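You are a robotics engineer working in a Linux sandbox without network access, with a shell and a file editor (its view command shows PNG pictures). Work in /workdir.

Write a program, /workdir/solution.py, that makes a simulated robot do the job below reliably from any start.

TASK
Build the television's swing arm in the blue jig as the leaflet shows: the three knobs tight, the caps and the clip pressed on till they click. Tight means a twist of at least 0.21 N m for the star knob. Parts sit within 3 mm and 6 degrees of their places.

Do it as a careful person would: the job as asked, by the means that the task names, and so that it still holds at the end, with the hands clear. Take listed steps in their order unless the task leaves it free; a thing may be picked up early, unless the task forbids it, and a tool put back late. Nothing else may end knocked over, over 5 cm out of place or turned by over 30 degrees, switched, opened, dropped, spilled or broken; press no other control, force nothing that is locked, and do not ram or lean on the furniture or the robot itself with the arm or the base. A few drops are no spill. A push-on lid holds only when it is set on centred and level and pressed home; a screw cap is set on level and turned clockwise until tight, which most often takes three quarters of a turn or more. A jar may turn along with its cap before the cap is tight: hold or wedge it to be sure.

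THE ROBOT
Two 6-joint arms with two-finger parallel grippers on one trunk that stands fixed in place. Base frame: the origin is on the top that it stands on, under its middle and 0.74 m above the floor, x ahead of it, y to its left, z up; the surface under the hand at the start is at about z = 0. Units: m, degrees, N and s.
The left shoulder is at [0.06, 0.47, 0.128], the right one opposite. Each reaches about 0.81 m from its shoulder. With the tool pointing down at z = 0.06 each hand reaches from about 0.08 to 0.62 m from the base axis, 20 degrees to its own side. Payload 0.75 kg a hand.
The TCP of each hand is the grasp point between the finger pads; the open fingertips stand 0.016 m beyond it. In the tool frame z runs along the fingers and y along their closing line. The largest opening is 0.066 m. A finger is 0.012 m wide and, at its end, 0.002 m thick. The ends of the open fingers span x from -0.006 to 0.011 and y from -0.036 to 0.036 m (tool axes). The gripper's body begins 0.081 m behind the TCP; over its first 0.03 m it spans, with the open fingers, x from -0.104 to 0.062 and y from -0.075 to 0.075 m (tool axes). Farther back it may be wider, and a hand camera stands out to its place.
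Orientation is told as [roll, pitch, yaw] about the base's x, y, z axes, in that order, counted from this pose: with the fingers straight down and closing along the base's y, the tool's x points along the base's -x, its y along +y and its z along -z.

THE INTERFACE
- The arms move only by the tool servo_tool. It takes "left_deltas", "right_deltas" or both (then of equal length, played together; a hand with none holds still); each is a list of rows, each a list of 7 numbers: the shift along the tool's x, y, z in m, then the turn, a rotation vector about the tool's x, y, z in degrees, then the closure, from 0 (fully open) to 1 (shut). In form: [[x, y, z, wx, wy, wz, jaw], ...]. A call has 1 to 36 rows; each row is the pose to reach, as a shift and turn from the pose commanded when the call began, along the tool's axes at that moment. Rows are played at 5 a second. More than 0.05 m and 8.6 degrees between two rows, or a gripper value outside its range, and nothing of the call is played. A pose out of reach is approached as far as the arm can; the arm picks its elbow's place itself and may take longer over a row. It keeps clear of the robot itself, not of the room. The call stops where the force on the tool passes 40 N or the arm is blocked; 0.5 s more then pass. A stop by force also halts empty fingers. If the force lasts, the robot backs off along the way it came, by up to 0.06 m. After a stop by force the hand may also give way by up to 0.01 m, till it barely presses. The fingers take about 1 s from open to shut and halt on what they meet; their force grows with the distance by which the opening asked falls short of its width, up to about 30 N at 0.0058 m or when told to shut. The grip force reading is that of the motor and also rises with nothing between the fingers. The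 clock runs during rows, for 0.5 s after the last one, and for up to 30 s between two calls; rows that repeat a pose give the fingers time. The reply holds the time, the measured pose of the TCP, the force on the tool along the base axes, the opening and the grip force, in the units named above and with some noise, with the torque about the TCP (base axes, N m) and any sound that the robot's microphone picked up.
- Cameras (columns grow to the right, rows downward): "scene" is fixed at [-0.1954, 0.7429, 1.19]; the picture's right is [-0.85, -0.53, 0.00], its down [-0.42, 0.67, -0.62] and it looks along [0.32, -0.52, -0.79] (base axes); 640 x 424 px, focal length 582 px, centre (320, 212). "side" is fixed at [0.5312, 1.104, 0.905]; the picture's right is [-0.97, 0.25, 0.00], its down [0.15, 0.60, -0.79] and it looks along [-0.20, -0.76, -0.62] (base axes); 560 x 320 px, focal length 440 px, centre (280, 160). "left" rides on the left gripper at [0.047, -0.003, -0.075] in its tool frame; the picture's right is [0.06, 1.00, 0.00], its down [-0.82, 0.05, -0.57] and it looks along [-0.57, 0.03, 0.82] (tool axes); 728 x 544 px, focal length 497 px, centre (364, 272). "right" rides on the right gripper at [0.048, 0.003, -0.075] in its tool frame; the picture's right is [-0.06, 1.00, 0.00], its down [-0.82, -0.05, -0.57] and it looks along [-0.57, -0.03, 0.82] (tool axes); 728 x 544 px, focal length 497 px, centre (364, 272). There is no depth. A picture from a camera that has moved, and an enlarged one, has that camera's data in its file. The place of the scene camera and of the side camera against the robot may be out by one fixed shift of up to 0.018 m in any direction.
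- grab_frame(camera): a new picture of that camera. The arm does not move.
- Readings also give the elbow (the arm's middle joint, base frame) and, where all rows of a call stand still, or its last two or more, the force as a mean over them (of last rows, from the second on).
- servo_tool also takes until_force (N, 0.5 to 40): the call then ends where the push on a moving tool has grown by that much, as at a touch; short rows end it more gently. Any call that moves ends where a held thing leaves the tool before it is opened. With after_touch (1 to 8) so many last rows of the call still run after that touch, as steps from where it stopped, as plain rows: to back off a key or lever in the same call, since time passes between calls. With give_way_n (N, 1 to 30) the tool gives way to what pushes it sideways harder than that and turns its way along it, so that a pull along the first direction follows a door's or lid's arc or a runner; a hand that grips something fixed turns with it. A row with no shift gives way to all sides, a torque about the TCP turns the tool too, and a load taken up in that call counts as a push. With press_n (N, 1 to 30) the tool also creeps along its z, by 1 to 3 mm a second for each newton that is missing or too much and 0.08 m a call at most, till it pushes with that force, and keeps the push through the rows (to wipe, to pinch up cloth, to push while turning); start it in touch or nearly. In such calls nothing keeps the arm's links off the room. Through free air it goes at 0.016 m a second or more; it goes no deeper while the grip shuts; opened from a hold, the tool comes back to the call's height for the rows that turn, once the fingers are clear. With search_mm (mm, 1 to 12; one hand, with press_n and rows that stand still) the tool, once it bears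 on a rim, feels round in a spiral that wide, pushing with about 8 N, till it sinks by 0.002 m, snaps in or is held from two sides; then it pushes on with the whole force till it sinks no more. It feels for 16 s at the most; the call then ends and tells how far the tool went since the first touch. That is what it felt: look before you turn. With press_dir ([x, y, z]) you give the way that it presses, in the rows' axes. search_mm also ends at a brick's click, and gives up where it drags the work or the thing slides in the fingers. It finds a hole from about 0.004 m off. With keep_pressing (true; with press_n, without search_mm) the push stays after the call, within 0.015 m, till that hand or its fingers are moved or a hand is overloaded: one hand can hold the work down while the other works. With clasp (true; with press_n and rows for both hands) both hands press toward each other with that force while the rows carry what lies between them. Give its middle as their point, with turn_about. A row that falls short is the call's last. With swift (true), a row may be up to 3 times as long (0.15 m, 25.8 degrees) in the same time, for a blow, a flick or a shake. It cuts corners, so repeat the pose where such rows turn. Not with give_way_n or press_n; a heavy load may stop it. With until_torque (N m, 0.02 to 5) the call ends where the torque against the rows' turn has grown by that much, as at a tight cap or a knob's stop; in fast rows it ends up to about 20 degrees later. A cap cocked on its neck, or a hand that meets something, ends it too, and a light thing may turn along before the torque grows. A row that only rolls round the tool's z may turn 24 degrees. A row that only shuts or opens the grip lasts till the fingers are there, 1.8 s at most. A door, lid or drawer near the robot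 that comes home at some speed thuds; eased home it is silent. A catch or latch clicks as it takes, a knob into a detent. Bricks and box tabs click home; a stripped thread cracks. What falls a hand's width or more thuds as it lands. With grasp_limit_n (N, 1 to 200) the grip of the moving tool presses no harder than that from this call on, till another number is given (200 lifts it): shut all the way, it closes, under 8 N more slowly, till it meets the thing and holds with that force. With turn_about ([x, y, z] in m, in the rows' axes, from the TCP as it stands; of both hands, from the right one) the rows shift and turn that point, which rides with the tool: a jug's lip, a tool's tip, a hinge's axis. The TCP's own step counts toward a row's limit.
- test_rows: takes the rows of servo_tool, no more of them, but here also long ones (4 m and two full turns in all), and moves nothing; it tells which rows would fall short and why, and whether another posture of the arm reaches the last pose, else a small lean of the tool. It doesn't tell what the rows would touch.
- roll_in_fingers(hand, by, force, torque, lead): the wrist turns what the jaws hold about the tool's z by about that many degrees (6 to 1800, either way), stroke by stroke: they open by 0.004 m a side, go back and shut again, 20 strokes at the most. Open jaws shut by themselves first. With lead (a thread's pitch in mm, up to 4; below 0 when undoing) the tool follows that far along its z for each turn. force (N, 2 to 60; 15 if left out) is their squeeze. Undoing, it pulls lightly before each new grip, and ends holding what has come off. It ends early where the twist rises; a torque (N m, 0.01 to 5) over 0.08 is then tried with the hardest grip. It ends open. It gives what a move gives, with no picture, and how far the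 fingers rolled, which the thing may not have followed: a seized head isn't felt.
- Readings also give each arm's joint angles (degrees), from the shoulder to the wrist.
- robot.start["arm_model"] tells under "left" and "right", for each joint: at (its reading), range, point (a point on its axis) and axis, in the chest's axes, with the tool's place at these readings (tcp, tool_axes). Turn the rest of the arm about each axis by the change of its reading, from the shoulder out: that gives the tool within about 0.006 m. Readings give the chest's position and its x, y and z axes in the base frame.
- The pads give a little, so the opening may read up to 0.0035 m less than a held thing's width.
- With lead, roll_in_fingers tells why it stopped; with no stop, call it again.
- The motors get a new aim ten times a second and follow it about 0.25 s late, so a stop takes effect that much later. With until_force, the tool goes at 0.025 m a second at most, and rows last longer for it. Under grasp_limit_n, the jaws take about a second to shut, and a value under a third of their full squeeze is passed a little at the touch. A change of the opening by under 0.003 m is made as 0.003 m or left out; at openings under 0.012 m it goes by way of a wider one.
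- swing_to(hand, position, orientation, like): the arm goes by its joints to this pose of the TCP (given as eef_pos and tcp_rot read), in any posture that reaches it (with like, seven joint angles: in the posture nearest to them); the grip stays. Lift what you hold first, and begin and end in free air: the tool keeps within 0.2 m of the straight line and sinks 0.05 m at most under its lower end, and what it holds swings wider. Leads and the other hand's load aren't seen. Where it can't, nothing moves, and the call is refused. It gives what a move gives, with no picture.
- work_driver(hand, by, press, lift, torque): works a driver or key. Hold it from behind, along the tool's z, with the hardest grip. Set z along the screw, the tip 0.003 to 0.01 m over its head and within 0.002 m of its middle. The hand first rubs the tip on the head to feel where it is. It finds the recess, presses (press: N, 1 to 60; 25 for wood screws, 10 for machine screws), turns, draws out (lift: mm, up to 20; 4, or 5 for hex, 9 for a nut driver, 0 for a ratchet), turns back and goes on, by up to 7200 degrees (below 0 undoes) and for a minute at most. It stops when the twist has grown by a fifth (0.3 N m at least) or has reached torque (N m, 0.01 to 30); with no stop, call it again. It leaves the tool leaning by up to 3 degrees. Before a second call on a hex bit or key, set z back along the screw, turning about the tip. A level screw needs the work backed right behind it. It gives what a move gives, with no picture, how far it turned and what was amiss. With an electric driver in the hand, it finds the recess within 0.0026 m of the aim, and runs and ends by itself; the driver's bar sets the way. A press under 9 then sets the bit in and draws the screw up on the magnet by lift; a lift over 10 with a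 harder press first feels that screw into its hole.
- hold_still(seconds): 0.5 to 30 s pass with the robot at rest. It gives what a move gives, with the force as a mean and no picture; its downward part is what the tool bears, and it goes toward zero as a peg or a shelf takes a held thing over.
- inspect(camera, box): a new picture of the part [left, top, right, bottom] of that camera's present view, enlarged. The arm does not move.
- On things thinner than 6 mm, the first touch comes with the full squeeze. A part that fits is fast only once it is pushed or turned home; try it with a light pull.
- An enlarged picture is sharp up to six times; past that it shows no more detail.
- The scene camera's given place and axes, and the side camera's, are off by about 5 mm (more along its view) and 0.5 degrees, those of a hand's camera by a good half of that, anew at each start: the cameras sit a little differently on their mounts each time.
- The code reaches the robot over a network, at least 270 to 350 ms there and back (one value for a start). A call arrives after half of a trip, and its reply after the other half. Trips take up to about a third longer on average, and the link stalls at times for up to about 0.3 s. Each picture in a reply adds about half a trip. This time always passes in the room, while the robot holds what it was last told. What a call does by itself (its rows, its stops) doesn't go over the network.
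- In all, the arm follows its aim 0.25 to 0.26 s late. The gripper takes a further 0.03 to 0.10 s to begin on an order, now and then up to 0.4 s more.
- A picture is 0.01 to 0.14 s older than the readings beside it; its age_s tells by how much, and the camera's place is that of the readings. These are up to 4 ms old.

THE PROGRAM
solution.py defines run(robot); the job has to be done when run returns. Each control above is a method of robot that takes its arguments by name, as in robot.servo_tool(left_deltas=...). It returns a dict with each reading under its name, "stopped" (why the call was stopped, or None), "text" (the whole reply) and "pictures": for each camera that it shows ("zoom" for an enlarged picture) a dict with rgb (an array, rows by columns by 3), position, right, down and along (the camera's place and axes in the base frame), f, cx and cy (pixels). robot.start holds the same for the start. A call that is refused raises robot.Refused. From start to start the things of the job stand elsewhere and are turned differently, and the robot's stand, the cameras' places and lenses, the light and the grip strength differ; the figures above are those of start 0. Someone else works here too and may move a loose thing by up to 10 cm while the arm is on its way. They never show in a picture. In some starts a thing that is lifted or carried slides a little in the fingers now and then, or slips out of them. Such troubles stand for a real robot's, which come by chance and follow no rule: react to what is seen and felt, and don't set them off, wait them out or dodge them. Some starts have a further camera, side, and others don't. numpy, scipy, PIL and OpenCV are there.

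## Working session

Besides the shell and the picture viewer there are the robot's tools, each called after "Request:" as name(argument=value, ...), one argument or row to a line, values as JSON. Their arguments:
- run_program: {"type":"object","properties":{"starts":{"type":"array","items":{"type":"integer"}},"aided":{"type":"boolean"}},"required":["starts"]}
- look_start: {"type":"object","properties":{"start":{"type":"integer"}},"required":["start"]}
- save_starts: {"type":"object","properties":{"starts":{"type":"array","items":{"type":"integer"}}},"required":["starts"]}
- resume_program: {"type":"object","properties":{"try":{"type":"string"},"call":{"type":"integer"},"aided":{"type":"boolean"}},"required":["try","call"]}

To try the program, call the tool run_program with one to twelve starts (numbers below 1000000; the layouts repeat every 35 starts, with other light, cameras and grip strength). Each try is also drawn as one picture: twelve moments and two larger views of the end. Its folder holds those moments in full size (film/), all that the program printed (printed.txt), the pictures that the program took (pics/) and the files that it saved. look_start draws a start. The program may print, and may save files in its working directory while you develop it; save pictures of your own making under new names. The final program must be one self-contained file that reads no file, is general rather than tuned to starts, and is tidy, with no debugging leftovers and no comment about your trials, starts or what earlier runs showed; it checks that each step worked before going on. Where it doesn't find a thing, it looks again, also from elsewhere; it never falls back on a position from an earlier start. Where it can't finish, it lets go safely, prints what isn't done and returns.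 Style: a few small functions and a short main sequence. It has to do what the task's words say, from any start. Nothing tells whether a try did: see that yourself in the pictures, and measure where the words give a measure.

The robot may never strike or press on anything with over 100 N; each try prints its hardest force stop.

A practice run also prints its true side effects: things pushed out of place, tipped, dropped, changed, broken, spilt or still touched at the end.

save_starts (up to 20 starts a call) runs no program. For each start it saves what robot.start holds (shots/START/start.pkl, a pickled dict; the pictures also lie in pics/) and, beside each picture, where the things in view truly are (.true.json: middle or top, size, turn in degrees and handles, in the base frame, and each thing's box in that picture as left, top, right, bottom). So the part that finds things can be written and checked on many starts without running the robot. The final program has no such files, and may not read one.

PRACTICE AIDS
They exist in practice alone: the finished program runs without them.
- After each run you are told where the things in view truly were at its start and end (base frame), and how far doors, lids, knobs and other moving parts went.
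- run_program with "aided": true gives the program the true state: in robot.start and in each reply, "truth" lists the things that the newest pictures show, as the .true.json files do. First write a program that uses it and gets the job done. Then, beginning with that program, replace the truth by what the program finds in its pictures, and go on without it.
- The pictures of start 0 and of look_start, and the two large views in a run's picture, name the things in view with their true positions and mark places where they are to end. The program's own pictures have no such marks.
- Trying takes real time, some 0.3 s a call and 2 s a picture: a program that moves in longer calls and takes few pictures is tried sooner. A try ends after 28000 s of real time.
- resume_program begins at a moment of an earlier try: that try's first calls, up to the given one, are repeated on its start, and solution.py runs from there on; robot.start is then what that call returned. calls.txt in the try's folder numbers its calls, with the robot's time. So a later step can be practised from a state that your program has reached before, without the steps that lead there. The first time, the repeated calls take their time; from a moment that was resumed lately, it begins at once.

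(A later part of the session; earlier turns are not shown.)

```bash
cd /workdir; cat src/80_build.py
```

```text
# ---------------------------------------------------------------- building

Job = collections.namedtuple("Job", "name base seat rise edge proud")
SNAPPING = ("cap", "clip")


def jobs():
    """The leaflet's steps. Each part has a seat on an earlier one. Counted from the seat, it clears its post at rise,
    meets the close fit at edge, and stands proud until it is fastened."""
    for base, link in (("jig", "long arm"), ("long arm", "short arm"), ("short arm", "swivel head")):
        seat = NEXT_SEAT.get(base, FIRST_SEAT)
        names, levels = ("nylon washer", "bush", link, "steel washer", "knob"), np.cumsum([0, WASHER, FLANGE, LINK, WASHER])
        for name, level, edge, proud in zip(names, levels, (30, 30, 27, POST, POST), (0, 0, 0, 0, 7.5)):
            yield Job(name, base, seat @ at(z=level), *np.array([POST - level, edge - level, proud]) * MM)
    yield Job("plate", "swivel head", STUDS, .016, .016, 0)
    for y in (STUD_GAP, -STUD_GAP):
        yield Job("cap", "swivel head", STUDS @ at(0, y, TAB + 2), .009, .009, .003)
    yield Job("clip", "long arm", CLIP_SEAT, .013, .013, .003)


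def look_at_seat(cell, step, job, attempt):
    """A picture from where the seat shows well, above and beside the hand's pose there. Each attempt has its own place."""
    hand, places = step.hand, []
    rings = ((.006, job.rise), (.012, job.rise), (.05 if job.name == "clip" else .018, 0))
    marks = carry(step.end, np.concatenate([circle(12) * radius + UP * height for radius, height in rings]))
    for x, y in itertools.product(range(-80, 81, 20), (-33, -18, 0, 18, 33)):
        pose, halfway = (step.end @ at(x * k, y * k, job.rise / MM + 18) @ inv(hand.held) for k in (1, .5))
        screens = [Thing(job.name, pose @ hand.held)] * bool(hand.part) + cell.built
        ease = min(hand.leeway(pose) / 4, cell.clearance(hand, pose) / .004, cell.clearance(hand, halfway) / .004, 1)
        places.append((pose, screened(hand.preview(pose), screens).shows(marks).mean() + ease - np.hypot(x, y) / 250))
    LOG('vantage', [(*(inv(step.end) @ p @ hand.held / MM)[:2, 3].round().astype(int).tolist(), round(float(s), 2)) for p, s in sorted(places, key=second)[::-1][attempt:attempt + 1]])  #D
    cell.travel(hand, leading(places, attempt + 1)[-1])
    return cell.look(hand, step.thing)


def sight_seat(cell, step, job, view):
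    """Where the picture shows the seat to be, going by its base and by what has been put on that."""
    work, parts = Shape(), cell.built[cell.built.index(named(cell.built, job.base)):] + [step.thing] * (not step.hand.part)
    for thing in parts:
        work.join(thing.shape, thing.pose)
    work.crop(step.end[:3, 3], {"cap": .036, "clip": .075}.get(job.name, .06))
    move, score = best_fit([screened(view, cell.others(*parts))], work, np.eye(4), (2, 2, .3, .3, .3, 1.5), shift(*step.end[:3, 3]))
    SHOW('work' if step.hand.part else 'stack', view, [(work, move)], score, g6(step.end, move @ step.end))  #D
    return move @ step.end if score > .3 else step.end


def check_grip(cell, step):
    """Makes sure that the part has not slid too far in the fingers to be brought to its seat."""
    hand, tool = step.hand, step.end @ inv(step.hand.held)
    leeway, room = min(hand.leeway(tool), hand.leeway(shift(z=.03) @ tool)), cell.clearance(hand, shift(z=.005) @ tool)
    LOG('  tool', leeway, lean_of(tool), room)  #D
    if leeway < -3.5 or room < -.003 - cell.leniency or lean_of(tool) > GRIPS[step.thing.name][3] + 10:
        raise Trouble(f"the {step.thing.name} sits askew in the fingers")


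def tip_up(cell, step):
    """Tips the plate up in the fingers against the end of the head, if the wrist needs that to reach."""
    hand = step.hand
    tipped = PAD @ turn(y=min(lean_of(step.end @ inv(hand.held)) - 17, 20)) @ inv(PAD) @ hand.held
    now, then = (hand.leeway(step.end @ at(z=34) @ inv(held)) for held in (hand.held, tipped))
    if now < min(10, then - 4):
        LOG('tip up', now, then)  #D
        cell.travel(hand, step.end @ at(28, 0, 22) @ inv(tipped))
        for out in (-4, 12):
            hand.glide(step.end @ at(out, 0, 22) @ inv(tipped), .2, out > 0)
        hand.held = tipped


def line_up(cell, step, job, attempt):
    """Brings the part over its post by a look from beside it, and wiggles it on. Gives the seat's pose as seen."""
    hand, spare = step.hand, job.rise - job.edge
    if job.name == "plate":
        tip_up(cell, step)
    check_grip(cell, step)
    view = look_at_seat(cell, step, job, attempt)
    if not sight_held(hand, view):
        raise Trouble(f"the {job.name} does not show in the fingers")
    check_grip(cell, step)
    seat = sight_seat(cell, step, job, view)
    if not hand.descend(shift(z=job.edge + MM) @ seat @ inv(hand.held), (spare + .016, spare / 2 + .01, .005), MM):
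        raise Trouble(f"the {job.name} is held up above its post")
    hand.wiggle(gap(seat, step.thing.pose)[2] - job.edge + .005)
    LOG('wiggled', g6(seat, step.thing.pose) - (0, 0, job.edge / MM, 0, 0, 0))  #D
    return seat


def is_on(thing, job, seat):
    """Whether the part is at least half way down the close fit."""
    miss = gap(seat, thing.pose)
    return norm(miss[:2]) < (.0022 if job.name == "clip" else .004) and miss[2] < (job.edge + job.proud + MM) / 2


def feel_down(hand, job, seat, caught):
    """Lets the part sink along its post, feeling for the way if it has caught. Light parts tip under a firm push."""
    height, search = gap(seat, hand.part.pose)[2], {"search_mm": 4} if caught else {}
    if job.name in NEXT_SEAT:
        hand.lower(height + .003, 10)
        hand.press(22, **search)
    elif height > job.proud + MM:
        hand.press(2, 3, **search)
    LOG('down', 'search' * caught, g6(seat, hand.part.pose))  #D


def set_on(cell, step, job, seat):
    """Gets the held part down its post. Gives the seat's pose as last seen."""
    hand, thing = step.hand, step.thing
    for attempt in range(4):
        if not is_on(thing, job, seat):
            seat = line_up(cell, step, job, attempt)
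        caught = gap(seat, thing.pose)[2] > job.edge - .0015
        for _ in range(3):
            feel_down(hand, job, seat, caught)
            sight_held(hand, cell.look(hand, thing))
            LOG('DOWN', job.name, g6(seat, thing.pose))  #D
            miss, caught = gap(seat, thing.pose), not is_on(thing, job, seat)
            if norm(miss[:2]) > .004 or miss[2] < job.proud + .004:
                break
        if not caught:
            return seat
        hand.wiggle(min(miss[2] - job.edge, 0) - .003)
    raise Trouble(f"the {job.name} does not go on")


def screw_down(hand, seat):
    """Turns the knob down in strokes that end on a lobe's pitch. Tells whether it has come tight."""
    hand.part = None
    for stroke in range(14):
        if hand.roll(155 - hand.aim[5], until_torque=.25)["stopped"]:
            for _ in range(8):
                hand.roll(3, 2)
                LOG('  twist', hand.twist, hand.joints[5])  #D
                if hand.twist > .33:
                    hand.roll(-2)
                    return True
        LOG('  stroke', hand.twist, g6(seat, hand.pose @ at(z=15.5))[:3], hand.width)  #D
        hand.set_jaws(opening_for("knob", .014))
        hand.roll(-60 * ((hand.aim[5] + 160) // 60), 23)
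        if gap(seat, hand.pose @ TIP)[2] < .0025:
            hand.glide(shift(z=.012) @ hand.pose, .2)
        hand.dip(seat[2, 3] + TIP[2, 3] + max(.007, .011 - stroke * MM))
        hand.set_jaws(0)
    return False


def mount(cell, step, job, seat):
    """Gets the part onto its seat, screws it down if it is a knob, and lets go. Tells whether all that seemed to work."""
    hand, thing = step.hand, step.thing
    try:
        if not hand.part:
            cell.travel(hand, thing.pose @ step.grip @ shift(z=-HOVER))
            seize(hand, thing, step.grip)
        seat = set_on(cell, step, job, seat)
        worked = job.name != "knob" or screw_down(hand, seat)
    except Lost:
        LOG('slipped', g6(seat, thing.pose))  #D
        if norm(gap(seat, thing.pose)[:2]) > .015:
            raise
        worked = False
    leave(hand, thing)
    return worked


def sight_left(cell, step, job):
    """Looks, if need be from several places, how the part lies that was let go at its post.
    Gives the seat's pose as seen, and whether the part is down on it."""
    thing, near, sightings = step.thing, Shape().join(step.thing.shape).crop(0, .06), []
    slack = (.7, .7, 2, 3, 3, 15 if job.name == "knob" else 2)
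    thing.move_to(step.end)
    for attempt in range(3):
        view = look_at_seat(cell, step, job, attempt)
        seat = sight_seat(cell, step, job, view)
        guesses = [shift(z=job.edge * share) @ seat for share in (0, .5, 1)]
        fits = [best_fit([screened(view, cell.others(thing))], near, guess, slack, guess) for guess in guesses]
        pose, score = max(fits, key=lambda fit: fit[1] - 8 * abs(gap(seat, fit[0])[2]))
        SHOW('sits', view, [(thing.shape, pose)], score, g6(seat, pose), [round(float(f[1]), 2) for f in fits])  #D
        TRUE(thing.name, thing.middle, carry(step.end, thing.shape.middle))  #D
        down = gap(seat, pose)[2] < .005 + job.proud * (job.name in SNAPPING) and lean_of(pose @ DOWN) < 12
        sightings += [(score + down, pose, seat, down)] * bool(score > .45)
        if score > .45 and down:
            break
    if not sightings:
        raise Lost(thing)
    _, pose, seat, down = max(sightings, key=first)
    thing.move_to(pose)
    return seat, down


def press_on(cell, hand, thing, force):
    """Presses on the part with the shut fingers."""
    top, hand.opening = shift(*thing.pose[:3, 3] + UP * .018), 0
    tools = [top @ turn(z=yaw) @ turn(y=lean) @ DOWN @ inv(TIP) for yaw in range(0, 360, 10) for lean in range(-30, 31, 5)]
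    hold = best_tool(cell, hand, thing, [(tool, -norm(gap(hand.pose, tool)) / 400 - lean_of(tool) / 30) for tool in tools], 0)
    if not hold:
        raise Trouble(f"the {hand.side} hand cannot press on the {thing.name}")
    cell.travel(hand, shift(z=.03) @ hold.pose)
    hand.descend(hold.pose, (.014, .004))
    hand.press(force, 3)
    LOG('snaps', cell.heard("snap"), lean_of(hold.pose), g6(thing.pose, hand.pose @ TIP @ DOWN))  #D
    hand.glide(hand.raised(hand.pose, hand.pose[2, 3] + HOVER))


def press_home(cell, hand, thing):
    """Presses the part on till it clicks, and any earlier cap that may have popped off. Tells whether they all hold."""
    for force, part in itertools.product((20, 30), [thing] + [cap for cap in cell.built if cap.name == "cap"]):
        if cell.heard("snap", "click") <= cell.heard("pop") and (part is thing or cell.heard("pop")):
            press_on(cell, hand, part, force)
    return cell.heard("snap", "click") > cell.heard("pop")


def build_in(cell, step, job):
    """Mounts the held part, and goes back to it until it is seen to be home."""
    thing, seat = step.thing, step.end
    for _ in range(3):
        worked = mount(cell, step, job, seat)
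        if not worked and "washer" in job.name:  # It looks much like the face that it lies on, so the bench has to tell.
            if cell.find_again(thing):
                raise Trouble(f"the {job.name} has fallen off its post")
            cell.things.append(thing)
        seat, down = sight_left(cell, step, job)
        if down and (press_home(cell, step.hand, thing) if job.name in SNAPPING else worked or job.name != "knob"):
            thing.move_to(levelled(thing.pose, step.end))
            cell.built.append(thing)
            SAVE(cell)  #D
            return
    raise Trouble(f"the {job.name} does not go home")


def advance(cell, job):
    """Makes one move toward the job: frees a hand, looks for the part, lays it down for a new grip or builds it in."""
    for hand in cell.hands:
        if hand.part:
            let_go(cell, hand)
    goal, things = named(cell.built, job.base).pose @ job.seat, cell.loose(job.name)
    things = [thing for thing in things if norm(gap(goal, thing.pose)[:3] * (1, 1, .3)) < .015] or things
    if not things:
        cell.take_stock(cell.survey())
        raise Trouble(f"no {job.name} is in sight")
    for plate in cell.loose("plate"):
        if plate.pose[2, 0] > .3 and all(plate.touches(thing) for thing in things):
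            return turn_over(cell, plate)
    step = next_step(cell, things, goal, job.rise + .018)
    take(cell, step)
    if step.final:
        build_in(cell, step, job)
    else:
        lay_down(cell, step.hand, step.end)


def install(cell, job):
    """Works at the job until its part is built in, shunning the poses at which something has gone wrong."""
    count, lost, cell.mishaps = len(cell.built), None, []
    for hand in cell.hands:
        hand.sounds = ""
    for _ in range(24):
        try:
            if lost:
                cell.find_again(lost)
            lost = None
            advance(cell, job)
        except Trouble as trouble:
            LOG('TROUBLE', trouble)  #D
            lost = trouble.thing if isinstance(trouble, Lost) else lost
            cell.mishaps.append(max(cell.hands, key=lambda hand: hand.away).pose)
            if len(cell.mishaps) > 7:
                raise
        if len(cell.built) > count:
            return
    raise Trouble(f"the {job.name} does not get to its place")


def clear_away(cell):
    """Lays down whatever is still held and takes both hands away from the work."""
    for hand in cell.hands * 3:
        with contextlib.suppress(Trouble):
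            if hand.part:
                let_go(cell, hand)
            cell.park(hand)


def run(robot):
    cell, todo = Cell(robot), list(jobs())
    try:
        cell.get_bearings()
        while todo:
            install(cell, todo[0])
            todo.pop(0)
    except Trouble as trouble:
        print(f"Stopped because {trouble}. Not built in: {', '.join(job.name for job in todo)}.")
    clear_away(cell)
```

```bash
cd /workdir; sed -i "s/LOG('down', 'search' \* caught/LOG('down', 'search' * bool(caught)/" src/80_build.py; cat src/40_hand.py src/70_handle.py
```

```text
# ---------------------------------------------------------------- the arms

DOWN = turn(y=180)
TIP, PAD = at(4, 0, 15.5), at(2.5, 0, 10.5)
OPEN, HIGH = .066, .26
UPPER_ARM, FOREARM, WRIST = (.05955, .3), .3, .1997
JOINT_RANGE = np.array([[-140, -75, 22, -165, 12, -170], [140, 66, 160, 165, 122, 170]])
TRAIL = np.array([[.17, 1.5, .35, .2, .7, .15], [-.17, .1, -.55, -.2, .1, -.15]])  # turning back, turning on
JOINT_STEP = np.array([5., 3.5, 5., 8., 8., 8.])


def forward(joints):
    """The tool's pose from the shoulder."""
    waist, shoulder, elbow, roll, bend, twist = joints
    return (turn(z=waist) @ turn(y=shoulder) @ shift(UPPER_ARM[0], 0, UPPER_ARM[1]) @ turn(y=elbow - 90)
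            @ shift(FOREARM) @ turn(x=roll) @ turn(y=bend) @ turn(x=twist) @ shift(WRIST) @ turn(y=90))


def inverse(pose):
    """The joint angles for a tool pose from the shoulder; out of reach, the elbow comes out straight."""
    wrist = pose[:3, 3] - WRIST * pose[:3, 2]
    upper, crank, span = np.hypot(*UPPER_ARM), np.arctan2(*UPPER_ARM), norm(wrist)
    spread = np.arccos(np.clip([(upper ** 2 + span ** 2 - FOREARM ** 2) / (2 * upper * span),
                                (upper ** 2 + FOREARM ** 2 - span ** 2) / (2 * upper * FOREARM)], -1, 1))
    waist, shoulder, elbow = np.degrees([np.arctan2(wrist[1], wrist[0]),
                                         np.arctan2(norm(wrist[:2]), wrist[2]) - spread[0] - crank,
                                         np.pi - spread[1] + crank])
    rest = turn(y=90 - shoulder - elbow) @ turn(z=-waist) @ pose
    return np.r_[waist, shoulder, elbow, np.degrees([np.arctan2(rest[1, 2], -rest[2, 2]),
                                                     np.arccos(np.clip(rest[0, 2], -1, 1)),
                                                     np.arctan2(rest[0, 1], -rest[0, 0])])]


class Hand:
    """One arm. Poses are true ones: the readings put right by the arm's flaws."""

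    def __init__(self, robot, side):
        self.robot, self.side = robot, side
        self.shoulder = np.add(robot.start["chest position"], robot.start["arm_model"][side]["point"][1])
        self.flaws, self.cast = np.zeros(12), np.ones(3)
        self.home = shift(.3, self.shoulder[1] * .95, HIGH) @ DOWN
        self.part = self.held = self.gripped = None
        self.opening, self.sounds = OPEN, ""
        self.note(robot.start)
        self.aim = self.joints - (0, 0, 0, 0, .4, 0)
        self.first_view = View(robot.grab_frame(camera=side)["pictures"][side])
        self.eye = self.mount = inv(shift(*self.shoulder) @ forward(self.joints)) @ self.first_view.pose

    def note(self, reply):
        pose = shift(*(reply[self.side + "_eef_pos"] - self.shoulder))
        pose[:3, :3] = Rotation.from_euler("xyz", reply[self.side + "_tcp_rot"], degrees=True).as_matrix()
        self.joints, self.width = inverse(pose @ DOWN), reply[self.side + "_width"]
        self.force = np.array(reply[self.side + "_ft_force"])  #D
        self.twist = reply[self.side + "_moment"][2]
        self.sounds += reply["text"].partition("heard:")[2].partition("\n")[0]
        return reply

    def pose_at(self, joints):
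        return shift(*(self.shoulder + self.flaws[6:9] * MM)) @ forward(joints + self.flaws[:6])

    def joints_for(self, pose):
        return inverse(shift(*-(self.shoulder + self.flaws[6:9] * MM)) @ pose) - self.flaws[:6]

    @property
    def pose(self):
        return self.pose_at(self.joints)

    @property
    def away(self):
        return norm(gap(self.pose, self.home)[:3]) > .05

    def oddness(self):
        """The flaws, and the error that they leave at rest, in units of what is usual."""
        rest = inverse(shift(.3, 0, .08) @ DOWN)
        error = (forward(rest + self.flaws[:6]) - forward(rest))[:3, 3] / MM + self.flaws[6:9]
        return np.r_[self.flaws[:6] / (.7, .7, .7, 3, 3, 3), error / 4, self.flaws[9:] / .4]

    def leeway(self, pose):
        """The degrees left to the nearest joint limit at this pose; below zero it is out of reach."""
        joints = self.joints_for(pose)
        return min((joints - JOINT_RANGE[0]).min(), (JOINT_RANGE[1] - joints).min())

    def raised(self, pose, height):
        """The pose lifted to the height, and drawn in as far as the arm's reach asks."""
        inward = unit((self.shoulder - pose[:3, 3]) * (1, 1, 0))
        poses = [shift(*(UP * max(height - pose[2, 3], 0) + inward * pull)) @ pose for pull in np.arange(0, .2, .005)]
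        return next((lifted for lifted in poses if self.leeway(lifted) >= min(0, self.leeway(pose))), pose)

    def look(self):
        view = View(self.robot.grab_frame(camera=self.side)["pictures"][self.side])
        view.joints = self.joints = inverse(shift(*-self.shoulder) @ view.pose @ inv(self.mount))
        view.hand, view.fingers = self, finger_shape(self.width, .8)
        return self.placed(view)

    def preview(self, pose):
        """A view that tells what would be in sight with the hand at this pose."""
        view = copy.copy(self.first_view)
        view.joints, view.fingers = self.joints_for(pose), finger_shape(self.width, 3)
        return self.placed(view)

    def placed(self, view):
        """Gives a picture of this hand the camera pose that is now believed in."""
        tool = self.pose_at(view.joints)
        view.pose, view.screens = tool @ turn(*self.flaws[9:]) @ self.eye, [Thing("fingers", tool, view.fingers)]
        return view

    def play(self, aims, **options):
        """One call of servo_tool through these joint angles."""
        back = inv(forward(self.aim))
        rows = [[*gap(np.eye(4), back @ forward(aim)).tolist(), float(1 - self.opening / OPEN)] for aim in aims]
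        try:
            reply = self.note(self.robot.servo_tool(**{self.side + "_deltas": rows}, **options))
        except self.robot.Refused as refusal:
            raise Trouble(f"a move was refused ({refusal})") from refusal
        self.aim = self.joints if reply["stopped"] else aims[-1]
        if self.part:
            self.part.move_to(self.pose @ self.held)
            if "left the tool" in reply["text"] or self.width < self.gripped - .006:
                thing, self.part = self.part, None
                raise Lost(thing)
        return reply

    def line(self, start, goal):
        count = int(max(abs(gap(start, goal)) / ([.015] * 3 + [5] * 3))) + 1
        return [self.joints_for(nudged(start, gap(start, goal) * k / count)) for k in range(1, count + 1)]

    def rows_along(self, route, pace):
        """Aims that lead through the route's joint angles, easing in and out, and ahead of the joints' friction."""
        route = np.array([self.joints, *route])
        leads = [self.aim - self.joints]
        for step in np.diff(route, axis=0):
            share = np.minimum(abs(step) / .3, 1)
            leads.append(leads[-1] * (1 - share) - share * np.where(step > 0, TRAIL[1], TRAIL[0]))
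        aims = route + leads
        poses = [forward(aim) for aim in aims]
        steps = np.array([gap(a, b) for a, b in zip(poses, poses[1:])])
        cost = np.c_[abs(np.diff(aims, axis=0)) / JOINT_STEP, norm(steps[:, :3], axis=1) / .042,
                     norm(steps[:, 3:], axis=1) / 7.8].max(1) + 1e-6
        ease = np.arange(int(cost.sum() / pace + min(2.9, 1 + cost.sum() / pace))) + 1
        speeds = np.minimum(np.minimum(ease, ease[::-1]), 2.5)
        marks = np.cumsum(speeds) / speeds.sum() * cost.sum()
        return np.array([np.interp(marks, np.r_[0, np.cumsum(cost)], column) for column in aims.T]).T, leads[-1]

    def follow(self, route, pace=1., free=True):
        """Goes through the route; tells whether no stop came. A free move also shows where the aim truly lies."""
        aims, lead = self.rows_along(route, pace)
        for row in range(0, len(aims), 21):
            if self.play(aims[row:row + 21])["stopped"]:
                return False
        if free:
            trailing = np.isclose(-lead, TRAIL, atol=.02).any(0) & (pace < .3)
            self.aim = np.where(trailing, self.joints + lead, np.clip(self.aim, *(self.joints - TRAIL)))
        return True

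    def swing(self, goal):
        """Goes to the pose by the joints."""
        if not any(self.follow(np.linspace(self.joints, self.joints_for(goal), 13)[1:], pace) for pace in (1, .5, .3)):
            raise Trouble(f"the {self.side} arm is held up")

    def glide(self, goal, pace=.5, free=True):
        """Goes straight to the pose."""
        if self.leeway(goal) < -4:
            raise Trouble(f"the {self.side} hand does not reach")
        return self.follow(self.line(self.pose, goal), pace, free)

    def nod(self, depth):
        """The turn of the shoulder that sinks the hand by the depth. It moves in jerks, so it does best alone."""
        return np.eye(6)[1] * np.degrees(depth / norm(self.pose[:2, 3] - self.shoulder[:2]))

    def dip(self, height):
        """Sinks to the height, if it is above it; tells whether no stop came."""
        return all(self.pose[2, 3] < height + MM or self.follow([self.joints + self.nod(self.pose[2, 3] - height)], .2)
                   for _ in range(3))

    def descend(self, goal, heights, allowed=1.5 * MM):
        """Comes down to the pose in stages, each of which makes up for the last one's miss; tells whether no stop came."""
        top = shift(z=-heights[-1]) @ self.pose_at(self.joints_for(goal) - self.nod(heights[-1]))
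        if not all(self.glide(shift(z=height) @ top, .2) for height in heights):
            return False
        LOG('  stage', g6(top, self.pose))  #D
        for growth in (1, 1.5):
            miss = gap(top, self.pose)
            if norm(miss[:2]) > allowed * growth and miss[2] > 2 * MM:
                self.glide(shift(*.3 * miss[:2], min(miss[2], heights[-1])) @ top, .2)
                LOG('  again', g6(top, self.pose))  #D
        return self.dip(goal[2, 3])

    def wiggle(self, depth):
        """Sinks by the depth while the wrist makes small circles."""
        shares = np.linspace(0, 1, 31)[1:, None]
        aims = self.aim + shares * self.nod(depth)
        aims[:, 3:5] += np.tile(circle(5)[:, :2], (6, 1)) * np.degrees(.0028 / WRIST) * np.minimum(.4 + .7 * shares, 7 - 7 * shares)
        self.play(aims)

    def lower(self, depth, force):
        """Goes straight down by the depth, or until it bears with about that force."""
        aims = [inverse(shift(z=-down) @ forward(self.aim)) for down in np.linspace(0, depth, int(abs(depth) / .004) + 2)]
        self.play(aims[1:], until_force=force)

    def press(self, force, seconds=2., **options):
        """Pushes straight down; then a rise that ends at its first touch of load takes the push off."""
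        direction = -forward(self.aim)[2, :3]
        reply = self.play([self.aim] * int(5 * seconds), press_n=force, press_dir=direction.tolist(), **options)
        LOG('  pressed', self.pose[:3, 3] * 1000, self.force, reply.get(self.side + '_mean force'))  #D
        for _ in range(4):
            if not reply["stopped"]:
                reply = self.play([inverse(shift(z=.008) @ forward(self.aim))], until_force=.5)
                LOG('  eased', self.pose[:3, 3] * 1000, self.force)  #D

    def roll(self, angle, step=20., **options):
        """Turns the hand clockwise about its own axis. Gives the reply."""
        return self.play(np.linspace(self.aim, self.aim + (0, 0, 0, 0, 0, angle), int(abs(angle) / step) + 2)[1:], **options)

    def set_jaws(self, opening, **options):
        self.opening = min(max(opening, 0.), OPEN)
        self.play([self.aim], **options)
        return self.width


# ---------------------------------------------------------------- taking and leaving

def sight(cell, hand, thing, pose, grip):
    """Takes the hand to just behind the grip and looks whether, and exactly how, the thing lies there."""
    hand.opening = OPEN
    cell.travel(hand, pose @ grip @ shift(z=-HOVER))
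    view = cell.look(hand, thing)
    seen, _ = max((slide(view, thing.shape, spun(thing.shape, pose, yaw), .012) for yaw in (0, -3, 3)), key=second)
    seen, score = best_fit([view], thing.shape, seen, (2, 2, 2, .5, .5, 4))
    SHOW('take', view, [(thing.shape, seen)], score, g6(pose, seen))  #D
    if score < .45:
        raise Lost(thing)
    thing.move_to(seen)


def seize(hand, thing, grip):
    """Comes down on the thing and grips it."""
    tool, floor = thing.pose @ grip, min(0, carry(thing.pose, thing.shape.points)[:, 2].min()) - MM
    tool = shift(z=max(0, floor - carry(tool, gripper_points(0)[0])[:, 2].min())) @ tool
    hand.opening = opening_for(thing.name, TO_TAKE)
    if not hand.descend(tool, (.02, .005), 2 * MM) or norm(gap(tool, hand.pose)[:3]) > .0065:
        LOG('missed', g6(tool, hand.pose))  #D
        raise Trouble(f"the {hand.side} hand does not get at the {thing.name}")
    hand.gripped = hand.set_jaws(0)
    LOG('width', hand.width, g6(tool, hand.pose))  #D
    if not -.005 < hand.width - opening_for(thing.name, 0) < .004:
        hand.set_jaws(hand.width + TO_TAKE)
        raise Lost(thing)
    hand.part, hand.held = thing, inv(hand.pose) @ thing.pose
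    hand.held = shift(y=-carry(hand.held, np.array(GRIPS[thing.name][0]) * MM)[1]) @ hand.held


def take(cell, step):
    sight(cell, step.hand, step.thing, step.start, step.grip)
    seize(step.hand, step.thing, step.grip)
    step.hand.glide(shift(z=HOVER) @ step.hand.pose)


def sight_held(hand, view):
    """Measures how the part sits in the fingers, in which it may have slid. Tells whether it shows there."""
    guess, fits = hand.pose @ hand.held, []
    for give in (1, 2.5, 5):
        if all(score < .5 for _, score in fits):
            pose, score = best_fit([view], hand.part.shape, guess, (2 * give, .4, 2 * give, 1, 5 * give, 2), hand.pose @ PAD)
            fits.append((pose, score - .02 * (give - 1)))
    pose, score = max(fits, key=second)
    SHOW('held', view, [(hand.part.shape, pose)], score, g6(hand.held, inv(hand.pose) @ pose))  #D
    TRUE(hand.part.name, pose[:3, 3])  #D
    if score > .3:
        hand.held = inv(hand.pose) @ pose
        hand.part.move_to(pose)
    return score > .3


def leave(hand, thing):
    """Opens the fingers a little and rises."""
    hand.part = None
    thing.move_to(hand.pose @ hand.held)
    hand.set_jaws(opening_for(thing.name, TO_LEAVE))
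    hand.glide(hand.raised(hand.pose, hand.pose[2, 3] + HOVER))


def lay_down(cell, hand, end):
    thing = hand.part
    cell.travel(hand, shift(z=HOVER) @ end @ inv(hand.held))
    sight_held(hand, cell.look(hand, thing))
    hand.descend(shift(z=-MM) @ end @ inv(hand.held), (.02, .006), 3 * MM)
    LOG('laid', g6(end, hand.pose @ hand.held))  #D
    leave(hand, thing)
    thing.move_to(end)


def let_go(cell, hand):
    """Lays down what the hand holds: as it usually lies if the hand can do that, and else as it hangs."""
    thing, rests = hand.part, rest_poses(cell, hand.part)
    ends = [(pose @ turn(z=yaw), 0) for pose in rests for yaw in range(0, 360, KINDS[thing.name].period or 20)]
    ends += [(shift(*carry(pose, thing.shape.middle)[:2]) @ turn(z=yaw) @ lying(thing.name, rotation_of(thing.pose)), -3)
             for pose in rests[::3] for yaw in range(0, 360, 45)]
    hold = best_tool(cell, hand, thing, [(end @ inv(hand.held), own) for end, own in ends], opening_for(thing.name, TO_LEAVE))
    LOG('let go', thing.name, hold and hold.worth)  #D
    if hold:
        lay_down(cell, hand, hold.pose @ hand.held)
    else:
        cell.travel(hand, shift(z=-.1) @ hand.home)
        hand.lower(.14, 10)
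        leave(hand, thing)


def plan_turn_over(cell, plate):
    """The best hand, grip and tool poses to pinch the plate by an edge and to set it down aslant, tab up."""
    rests = [(pose, max([hold.worth for hold in holds(cell, plate, pose, 360).values()], default=-99))
             for pose in rest_poses(cell, plate)]
    plans = []
    for hand, (angle, half), side in itertools.product(cell.hands, ((0, 48), (180, 48), (90, 57), (-90, 57)), (90, -90)):
        hinge = SHEET_MIDDLE @ turn(x=angle) @ at(z=-half)
        pinches = {skew: hinge @ at(0, 0, 2 * half - 11) @ turn(y=skew) @ turn(z=side) @ DOWN @ inv(PAD) for skew in range(0, 51, 10)}
        starts = [(plate.pose @ pinch, -(skew / 25) ** 2) for skew, pinch in pinches.items()]
        ends = [(shift(z=.002) @ pose @ hinge @ turn(y=-slant) @ inv(hinge) @ pinches[0], worth - slant / 10)
                for pose, worth in rests for slant in (28, 36, 48)]
        start = best_tool(cell, hand, plate, starts, PINCH)
        end = start and best_tool(cell, hand, plate, ends, OPEN)
        if end:
            plans.append((start.worth + end.worth, hand, pinches[0], start.pose, end.pose))
    if not plans:
        raise Trouble("no hand can turn the plate over")
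    LOG('turn over', [(round(p[0], 1), p[1].side, round(lean_of(p[3])), round(lean_of(p[4]))) for p in plans])  #D
    return max(plans, key=first)[1:]


def turn_over(cell, plate):
    """Turns a plate over that lies on its tab."""
    hand, grip, start, end = plan_turn_over(cell, plate)
    hand.opening = PINCH
    cell.travel(hand, start @ shift(z=-HOVER))
    SHOW('pinch', cell.look(hand, plate), [(plate.shape, plate.pose)], hand.joints)  #D
    for back in (.02, 0):
        hand.glide(start @ shift(z=-back), .2)
    LOG('pinch', g6(start, hand.pose), hand.force)  #D
    if hand.set_jaws(0) < MM:
        hand.set_jaws(PINCH)
        raise Lost(plate)
    LOG('width', hand.width, g6(start, hand.pose), hand.force)  #D
    hand.part, hand.held, hand.gripped = plate, inv(grip), 0
    hand.glide(hand.raised(hand.pose, .13), .2)
    SHOW('pinched', cell.look(hand, plate), [(plate.shape, plate.pose)], hand.width)  #D
    cell.travel(hand, shift(z=HOVER) @ end)
    hand.descend(end, (.02, .006), 4 * MM)
    SHOW('slant', cell.look(hand, plate), [(plate.shape, plate.pose)], hand.width, hand.force)  #D
    hand.part = None
    hand.set_jaws(OPEN)
    hand.glide(hand.pose @ shift(z=-HOVER), .2)
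    cell.find_again(plate)
```

```bash
cd /workdir; cat src/60_cell.py; cat src/10_geom.py; cat dev/t1.py dev/t3.py dev/build.sh
```

```text
# ---------------------------------------------------------------- moving among the things

@functools.lru_cache(16)
def gripper_points(opening):
    """Points on the hand, in the tool's frame, and the room that each of them needs."""
    fingers = [(x, side * (opening / 2 / MM + y), 15.5 - up) for side in (1, -1) for up in (*range(0, 60, 5), 66, 74, 82)
               for x in np.linspace(-2 - .37 * up, 9 + (.2 if up < 42 else .3) * up, 3 - up % 2) for y in (0, 1.6 + .45 * up)]
    body = [np.mgrid[-36:30:4j, -75:75:7j, -120:-81:3j], np.mgrid[35:62:2j, -24:24:3j, -110:-72:3j],
            np.mgrid[-108:-50:4j, -35:35:4j, -135:-92:3j], np.mgrid[-40:40:3j, -40:40:3j, -220:-150:3j]]
    points = np.concatenate([fingers] + [box.reshape(3, -1).T for box in body]) * MM
    return points, np.interp(TIP[2, 3] - points[:, 2], (0, .008, .02, .07, .25), (0, .0005, .0035, .0045, .015))


class Cell:
    """The two hands and all that is known of the things about them."""

    def __init__(self, robot):
        self.hands = [Hand(robot, side) for side in ("left", "right")]
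        self.things = self.furniture = robot_parts(self.hands)
        self.built, self.mishaps, self.surveys = [], [], 0

    def get_bearings(self):
        """Finds the cameras' places, the arms' flaws, the jig and all the things."""
        views = []
        while not self.built:
            try:
                views += self.survey()
                for hand in self.hands:
                    find_eye(hand, [view for view in views if view.hand is hand])
                jig = find_jig(self.hands, [view.hand.placed(view) for view in views])
                self.furniture = find_furniture(self.hands, views, jig)
                self.built = [self.furniture.pop(0)]
            except Trouble:
                if self.surveys > 3:
                    raise
        self.take_stock(views)
        SURVEYED(self, views)  #D

    def survey(self):
        """Pictures of the whole bench, each time from other angles."""
        views, self.surveys = [], self.surveys + 1
        self.park(*self.hands)
        for hand in self.hands:
            hand.opening = OPEN
            views += survey(hand, (-35, 0, 20, -20, 35)[self.surveys % 5])
            hand.swing(hand.home)
        self.built and KEEP(self, views)  #D
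        return views

    def views_of(self, spot):
        """Pictures of a spot on the bench from up to three sides."""
        hand = min(self.hands, key=lambda hand: norm(spot - hand.shoulder))
        points, needs = gripper_points(OPEN)
        goals = [shift(*spot[:2], .21) @ turn(z=yaw) @ shift(-back) @ DOWN for yaw in range(0, 360, 15) for back in (.13, .24)]
        goals = [goal for goal in goals if hand.leeway(goal) > 2 and norm(goal[:2, 3] - hand.shoulder[:2]) > .2
                 and self.room(carry(goal, points), needs) > .02 and abs(hand.joints_for(goal)[5]) < 130]
        goals.sort(key=lambda goal: hand.joints_for(goal)[5])
        views, hand.opening = [], OPEN
        for third in filter(len, np.array_split(goals, 3)):
            self.travel(hand, min(third, key=lambda goal: round(norm(goal[:3, 3] - spot), 2)))
            views.append(hand.look())
        KEEP(self, views)  #D
        return views

    def take_stock(self, views):
        self.things = find_things(views, self.furniture + self.built)

    def find_again(self, thing):
        """Looks for a lost thing where it was last, and then all over; tells whether it has turned up.
        A washer may have gone with its board."""
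        self.things = self.others(thing)
        count, views = len(self.loose(thing.name)), self.views_of(thing.middle)
        found = find_all(views, thing.name, self.things, 1, CLEAR - .07)
        if found and not any(board.touches(thing) for board in self.loose("board")):
            self.things += found
        else:
            self.take_stock(views + self.survey())
        return len(self.loose(thing.name)) > count

    @property
    def leniency(self):
        """How much of the room that a hand needs it may do without: more, the less has worked so far."""
        return .0025 * (1 + len(self.mishaps))

    def heard(self, *words):
        return sum(hand.sounds.count(word) for hand in self.hands for word in words)

    def loose(self, name):
        return [thing for thing in self.others(*self.built) if thing.name == name]

    def others(self, *things):
        return [thing for thing in self.things if thing not in things]

    def room(self, points, needs, *ignored):
        """How far the points stay from the things, beyond what they need."""
        things, needs = self.others(*ignored), np.broadcast_to(needs, len(points))
        near = cdist([thing.middle for thing in things], points) < needs + [[thing.shape.radius + .03] for thing in things]
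        return min([(things[k].distance(points[near[k]]) - needs[near[k]]).min() for k in np.flatnonzero(near.any(1))] + [.03])

    def clearance(self, hand, pose):
        """The room that the hand and its load have at this pose."""
        points, needs = gripper_points(round(hand.width, 3))
        if hand.part:
            load = carry(hand.held, hand.part.shape.edges[::5, :3])
            points, needs = np.r_[points, load], np.r_[needs, 0 * load[:, 0]]
        return min(self.room(carry(pose, points), needs, hand.part), carry(pose, points)[:, 2].min())

    def route(self, hand, goal, height):
        """The joint angles of a way up to the height, across and down to the goal, with the room that it leaves."""
        ends = [hand.raised(pose, height) for pose in (hand.pose, goal)]
        across = np.linspace(*map(hand.joints_for, ends), 25)
        room = min(self.clearance(hand, hand.pose_at(joints)) for joints in across)
        return [*hand.line(hand.pose, ends[0]), *across[1:], *hand.line(ends[1], goal)], room

    def travel(self, hand, goal):
        """Takes the hand to the pose over whatever lies between, with the other hand out of the way."""
        if goal is not hand.home:
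            self.park(*(other for other in self.hands if other is not hand))
        for height in np.arange(.085, HIGH + .001, .025):
            route, room = self.route(hand, goal, height)
            if room > .018:
                break
        if room < 0 and goal is not hand.home and hand.away:
            self.park(hand)
            self.travel(hand, goal)
        elif not hand.follow(route, .8):
            raise Trouble(f"the {hand.side} arm is held up")

    def park(self, *hands):
        for hand in hands:
            if hand.away:
                self.travel(hand, hand.home)

    def look(self, hand, *wanted):
        """A picture in which all but the wanted things count as screens."""
        return screened(hand.look(), self.others(*wanted))


# ---------------------------------------------------------------- choosing grips

GRIPS = {  # where the pads go (mm), their turns about z, the width there, and the most lean when it is built in
    "nylon washer": ((0, 0, 4.2), (0,), 32, 31), "steel washer": ((0, 0, 4.2), (0,), 30, 31),
    "bush": ((0, 0, 13), (0,), 17.5, 31), "knob": ((0, 0, 9.5), (0,), 30, 1),
    "long arm": ((76, 0, 9), (0, 180), 23.5, 31), "short arm": ((60, 0, 9), (0, 180), 23.5, 31),
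    "swivel head": ((0, 0, 9), (0, 180), 33.8, 31), "plate": ((-1, 0, 3), (180,), 56, 81),
    "cap": ((0, 0, 8), (0,), 14.5, 31), "clip": ((0, 0, -3), (0, 180), 30.8, 31),
}
HOVER, TO_TAKE, TO_LEAVE, PINCH = .04, .016, .008, .042
Hold = collections.namedtuple("Hold", "worth pose")
Step = collections.namedtuple("Step", "worth thing hand grip start end final")


@functools.lru_cache(None)
def grips(name):
    """The poses of the tool in the part's frame."""
    spot, yaws, *_ = GRIPS[name]
    pad = at(z=PAD[2, 3] / MM) if name == "knob" else PAD
    tools = [at(*spot, yaw) @ turn(y=lean) @ DOWN @ inv(pad) for yaw in yaws for lean in range(-180, 180, 5)]
    points, needs = gripper_points(OPEN)
    return np.array([tool for tool in tools if (SHAPES[name].distance(carry(tool, points)) > needs * .6).all()])


def opening_for(name, spare):
    opening = GRIPS[name][2] * MM + spare
    return opening if opening < OPEN - .004 else OPEN


def lean_of(tools):
    return np.degrees(np.arccos(np.clip(-tools[..., 2, 2], -1, 1)))


def worth_of(cell, hand, tool, opening, thing, rise=HOVER):
    """How well the hand stands at this pose, from zero down, or None if it cannot come and go there."""
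    ways = [tool, shift(z=rise) @ tool, tool @ shift(z=-min(rise, HOVER))]
    points, needs = gripper_points(opening)
    if hand.leeway(tool) < 0 or (carry(tool, points)[:, 2] - needs).min() < -.004:
        return None
    leeway = min(map(hand.leeway, ways))
    room = cell.room(np.concatenate([carry(way, points) for way in ways]), np.tile(needs, 3), thing)
    worth = min(leeway / 12, 1) + min(room / .004, 1) - 2 - (lean_of(tool) / 40) ** 2 - .2 * (hand.joints_for(tool)[5] / 150) ** 2
    mishaps = sum(norm(tool[:3, 3] - pose[:3, 3]) < .07 and norm(tool[:3, :3] - pose[:3, :3]) < .3 for pose in cell.mishaps)
    return worth - .6 * mishaps if leeway > 0 and room > -cell.leniency else None


def best_tool(cell, hand, thing, tools, opening):
    """The best Hold among the tool poses, each of which comes with a worth of its own; None if none will do."""
    worths = [(worth_of(cell, hand, tool, opening, thing), own, tool) for tool, own in tools]
    return max((Hold(worth + own, tool) for worth, own, tool in worths if worth is not None), key=first, default=None)


def holds(cell, thing, pose, period, most_lean=66, rise=HOVER, spare=TO_TAKE):
    """The best Hold for each hand and grip that can take the thing at this pose and raise it."""
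    found = {}
    for yaw in range(0, 360, period or 20):
        turned = pose @ turn(z=yaw)
        tools = turned @ grips(thing.name)
        for k, hand in itertools.product(np.flatnonzero((lean_of(tools) < most_lean) & (abs(tools[:, 2, 1]) < .4)), cell.hands):
            worth = worth_of(cell, hand, tools[k], opening_for(thing.name, spare), thing, rise)
            if worth is not None and worth - 3 * abs(tools[k, 2, 1]) > found.get((hand, k), (-np.inf,))[0]:
                found[hand, k] = Hold(worth - 3 * abs(tools[k, 2, 1]), turned)
    return found


def rest_poses(cell, thing):
    """Poses in which the thing could be laid down for a new grip: between the arms, and where it is."""
    spots = sorted(np.mgrid[.11:.5:.02, -.24:.25:.03, 0:1].reshape(3, -1).T,
                   key=lambda spot: max(norm(spot - hand.shoulder) for hand in cell.hands))
    poses, used = [], []
    for spot in [thing.middle * (1, 1, 0), *spots]:
        if len(used) < 4 and all(norm(spot - other) > .05 for other in used) and cell.room(spot[None], .012, thing) > .025:
            ways = [shift(*spot) @ turn(z=yaw) @ lying(thing.name, tilt) for tilt in KINDS[thing.name].tilts[:1 + (thing.shape.radius < .03)]
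                    for yaw in range(0, 360 if sum(tilt) % 180 else KINDS[thing.name].period or 1, 30)]
            ways = [pose for pose in ways if cell.room(carry(pose, thing.shape.edges[::4, :3]), 0, thing) > .012]
            poses, used = poses + ways, used + [spot] * bool(ways)
    return poses


def next_step(cell, things, goal, rise):
    """The first step of the best way to get one of the things to the goal, if need be by laying it down between."""
    name, period = things[0].name, KINDS[things[0].name].period
    starts = [(thing, holds(cell, thing, thing.pose, period)) for thing in things]
    ahead = final = holds(cell, things[0], goal, period * (name != "knob"), GRIPS[name][3], rise, TO_LEAVE)
    if name == "plate":  # It can be tipped up in the fingers.
        ahead = final = {(hand, k + 2): Hold(hold.worth - 1, hold.pose) for (hand, k), hold in final.items()} | final

    def best(starts):
        steps = [Step(hold.worth + ahead[way].worth, thing, way[0], grips(name)[way[1]], hold.pose, ahead[way].pose,
                      ahead[way] is final.get(way)) for thing, start in starts for way, hold in start.items() if way in ahead]
        return max(steps, key=first, default=None)

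    step = best(starts)
    if step is None or step.worth < -1.3:
        start = max(starts, key=lambda start: max([hold.worth for hold in start[1].values()], default=-np.inf))
        rests = [holds(cell, start[0], pose, period) for pose in rest_poses(cell, start[0])]
        ahead = dict(final)
        for rest in rests * 3:
            onward = max([hold.worth + ahead[way].worth for way, hold in rest.items() if way in ahead], default=-99) - 1
            ahead.update({way: Hold(hold.worth + onward, hold.pose) for way, hold in rest.items()
                          if hold.worth + onward > ahead.get(way, (-50,))[0]})
        step = max(filter(None, [step, best([start])]), key=first, default=None)
    if step is None:
        raise Trouble(f"no hand can bring the {name} to its place")
    LOG('step', name, step.hand.side, round(step.worth, 2), 'final' * step.final, step.start[:3, 3], lean_of(step.start @ step.grip), step.end[:3, 3], lean_of(step.end @ step.grip), step.hand.joints_for(step.end @ step.grip))  #D
    return step


"""Builds the television's swing arm in its jig."""
import collections
import contextlib
import copy
import functools
import itertools

import cv2
import numpy as np
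from scipy import ndimage
from scipy.optimize import least_squares
from scipy.spatial import ConvexHull
from scipy.spatial.distance import cdist
from scipy.spatial.transform import Rotation

MM = 1e-3
UNITS = np.array([MM, MM, MM, 1, 1, 1])
UP = np.array([0., 0., 1.])
inv, norm = np.linalg.inv, np.linalg.norm


class Trouble(Exception):
    """A step did not work out."""


class Lost(Trouble):
    """A thing is not where it was believed to be."""

    def __init__(self, thing):
        super().__init__(f"the {thing.name} has got lost")
        self.thing = thing


# ---------------------------------------------------------------- poses

def shift(x=0., y=0., z=0.):
    pose = np.eye(4)
    pose[:3, 3] = x, y, z
    return pose


def turn(x=0., y=0., z=0.):
    """The pose of a rotation vector in degrees."""
    pose = np.eye(4)
    pose[:3, :3] = cv2.Rodrigues(np.radians([x, y, z], dtype=float))[0]
    return pose


def at(x=0., y=0., z=0., yaw=0.):
    """A level pose, in millimetres and degrees."""
    return shift(x * MM, y * MM, z * MM) @ turn(z=yaw)


def carry(pose, points):
    return points @ pose[:3, :3].T + pose[:3, 3]


def rotation_of(pose):
    return Rotation.from_matrix(pose[:3, :3]).as_rotvec(degrees=True)


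def yaw_of(pose):
    return np.degrees(np.arctan2(pose[1, 0], pose[0, 0]))


def levelled(pose, place=None):
    """The pose with only its yaw left, at its own place or at that of another pose."""
    return shift(*(pose if place is None else place)[:3, 3]) @ turn(z=yaw_of(pose))


def nudged(pose, step):
    """The pose shifted (m) and turned about its own origin (degrees), along the base axes."""
    out = turn(*step[3:]) @ pose
    out[:3, 3] = pose[:3, 3] + step[:3]
    return out


def gap(pose, goal):
    """The step that nudges pose onto goal."""
    return np.r_[goal[:3, 3] - pose[:3, 3], rotation_of(goal @ inv(pose))]


def unit(vectors):
    return vectors / (norm(vectors, axis=-1, keepdims=True) + 1e-12)


def wrapped(angle, period=360.):
    return (angle + period / 2) % period - period / 2


def first(pair):
    return pair[0]


def second(pair):
    return pair[1]


def leading(scored, count):
    """The items with the best scores."""
    return [item for item, _ in sorted(scored, key=second, reverse=True)[:count]]


def circle(count):
    angles = (np.arange(count) + .5) * 2 * np.pi / count
    return np.c_[np.cos(angles), np.sin(angles), np.zeros(count)]


def run(robot):
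    try:
        cell=RESTORE(robot)
        for job in list(jobs())[len(cell.built)-1:]: install(cell,job)
    except Exception: LOG(traceback.format_exc())
    try: clear_away(ST['cell'])
    except Exception: LOG(traceback.format_exc())
def run(robot):
    try:
        cell=RESTORE(robot)
        for job in list(jobs())[len(cell.built)-1:3]: install(cell,job)
    except Exception: LOG(traceback.format_exc())
    try: clear_away(ST['cell'])
    except Exception: LOG(traceback.format_exc())
#!/bin/bash
# build.sh [extra files...]  -> solution.py (debug) ; build.sh final -> stripped
cd /workdir
if [ "$1" = final ]; then cat src/*.py | grep -v '#D$' > solution.py; else cat src/*.py dev/debug.py "$@" > solution.py; fi
python3 -c "import runpy;runpy.run_path('solution.py')"
```

```bash
cd /workdir; cat dev/debug.py; cat dev/resume.txt; dev/build.sh dev/t1.py
```

```text
import os, pickle, time, traceback
cv2.setNumThreads(1)
np.set_printoptions(suppress=True,linewidth=250,precision=3)
ST=dict(calls=0,clock=0,last=None,n=0)
def g6(a,b): return (gap(a,b)*[1e3,1e3,1e3,1,1,1]).round(1)
def LOG(*a):
    with open('log.txt','a') as f: print(f"[{ST['calls']} {ST['clock']:.0f}s]",*[round(float(x),4) if isinstance(x,(float,np.floating)) else x for x in a],file=f)
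def draw(view,items,crop=True,size=None,pad=15):
    pts=[view.trace(view.lines(s,T),T)[0] for s,T in items]; allp=np.concatenate(pts+[np.zeros((0,2))]); H,W=view.rgb.shape[:2]
    x0,y0,w,h=0,0,W,H
    if crop and len(allp):
        c=(allp.min(0)+allp.max(0))/2; e=(allp.max(0)-allp.min(0))+2*pad; w=max(e[0],e[1]*4/3); h=w*3/4; x0,y0=c[0]-w/2,c[1]-h/2
    k=(size or 728)/w
    im=cv2.warpAffine(np.ascontiguousarray(view.rgb[...,::-1]),np.array([[k,0,-x0*k],[0,k,-y0*k]]),(int(w*k+.5),int(h*k+.5)),flags=cv2.INTER_CUBIC)
    im=(255*(im/255.)**.8).astype(np.uint8)
    for p,col in zip(pts,[(0,255,0),(255,0,255),(255,255,0),(0,255,255)]*9):
        for u,v in p: cv2.circle(im,(int((u-x0)*k*16),int((v-y0)*k*16)),10,col,-1,cv2.LINE_AA,4)
    return im
def SHOW(tag,view,items,*a):
    os.makedirs('dbg',exist_ok=True); ST['n']+=1; name=f"{ST['calls']:03d}{'abcdefghij'[ST['n']%10]}_{tag}"
    cv2.imwrite(f"dbg/{name}.jpg",draw(view,items,True,600,30),[1,92]); LOG(name[3:],*a)
    pickle.dump(dict(png=cv2.imencode('.png',view.rgb)[1],pose=view.pose,f=view.f,centre=view.centre,cast=view.hand.cast,width=view.hand.width,tool=view.hand.pose,
        screens=[(t.name,t.pose) for t in view.screens],items=[(next((k for k,v in SHAPES.items() if v is s),None),T) for s,T in items],built=[(t.name,t.pose) for t in ST['cell'].built] if 'cell' in ST else []),open(f"dbg/{name}.pkl",'wb'))
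class Spy:
    def __init__(s,r): s.r=r; s.start=r.start; s.Refused=r.Refused
    def __getattr__(s,name):
        def call(**k):
            if os.path.exists('/workdir/dev/ABORT'): raise SystemError('aborted')
            ST['calls']+=1; ST['n']=-1; r=getattr(s.r,name)(**k); ST['clock']=r.get('clock',ST['clock']); ST['last']=r
            if r.get('truth'): ST['truth']=r['truth']
            with open('replies.txt','a') as f: print(ST['calls'],name,{a:(len(b) if 'deltas' in a else b) for a,b in k.items()},r['text'].replace('\n',' | '),file=f)
            if r.get('stopped') and 'changed by as much' not in r['stopped']: LOG('STOPPED',r['stopped'].replace('; the commanded pose is now the measured one',''))
            for l in r['text'].split('\n'):
                if any(w in l for w in('sound','click','thud','crack','heard')): LOG('SOUND',l)
            return r
        return call
def SURVEYED(cell,views):
    out={h.side:dict(mount=h.mount,views=[(cv2.imencode('.png',v.rgb)[1],v.joints) for v in views if v.hand is h]) for h in cell.hands}
    pickle.dump((out,cell.hands[0].robot.start.get('truth')),open('survey.pkl','wb')); LOG([h.flaws.round(1) for h in cell.hands],g6(np.eye(4),cell.built[0].pose)); SAVE(cell)
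def SAVE(cell):
    ST['cell']=cell; os.makedirs('state',exist_ok=True); ix=lambda t:cell.things.index(t) if t else None
    pickle.dump(dict(hands=[{**h.__dict__,'robot':None,'first_view':dict(h.first_view.__dict__,rgb=None),'part':ix(h.part)} for h in cell.hands],things=[(t.name,t.pose) for t in cell.things],built=[ix(t) for t in cell.built]),open(f"state/{ST['calls']}.pkl",'wb')); LOG('SAVED',len(cell.built)-1,'built')
def RESTORE(robot):
    robot=Spy(robot)
    if robot.start.get('clock',1)==0: c=ST['cell']=Cell(robot); c.get_bearings(); return c
    run,call=open('/workdir/dev/resume.txt').read().split(); d=pickle.load(open(f'/workdir/runs/{run}/state/{call}.pkl','rb')); ST['calls']=int(call)
    c=Cell.__new__(Cell); c.things=[Thing(*t) for t in d['things']]; c.built=[c.things[i] for i in d['built']]; c.hands=[]; c.mishaps=[]; c.surveys=1; c.furniture=[t for t in c.things if t.name not in KINDS and t.name!='jig']
    for h in d['hands']:
        c.hands.append(Hand.__new__(Hand)); c.hands[-1].__dict__={'sounds':'',**h,'robot':robot,'part':None if h['part'] is None else c.things[h['part']]}; v=c.hands[-1].first_view=View.__new__(View); v.__dict__=dict(h.get('first_view',dict(f=497,centre=np.array([363.5,271.5]))),rgb=np.zeros((544,728,3),np.uint8))
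    ST['cell']=c; return c
def TRUE(name,near,want=None):
    ts=[t for t in ST.get('truth',[]) if name in t['name']]
    if ts: t=min(ts,key=lambda t:norm(t['centre']-near)); LOG('  TRUE',t['name'],t['centre'],t['yaw'],'tilt',t['tilt'],t['foot_top_z'],'' if want is None else f"ERR {((t['centre']-want)*1e3).round(1)}")
def KEEP(cell,views):
    os.makedirs('views',exist_ok=True)
    pickle.dump(dict(views=[dict(png=cv2.imencode('.png',v.rgb)[1],pose=v.pose,f=v.f,centre=v.centre,cast=v.hand.cast,width=v.hand.width,screens=[('fingers',v.screens[0].pose)]) for v in views],
        things=[(t.name,t.pose) for t in cell.things],built=[cell.things.index(t) for t in cell.built],truth=ST.get('truth')),open(f"views/{ST['calls']}.pkl",'wb'))
017_start7 529
```

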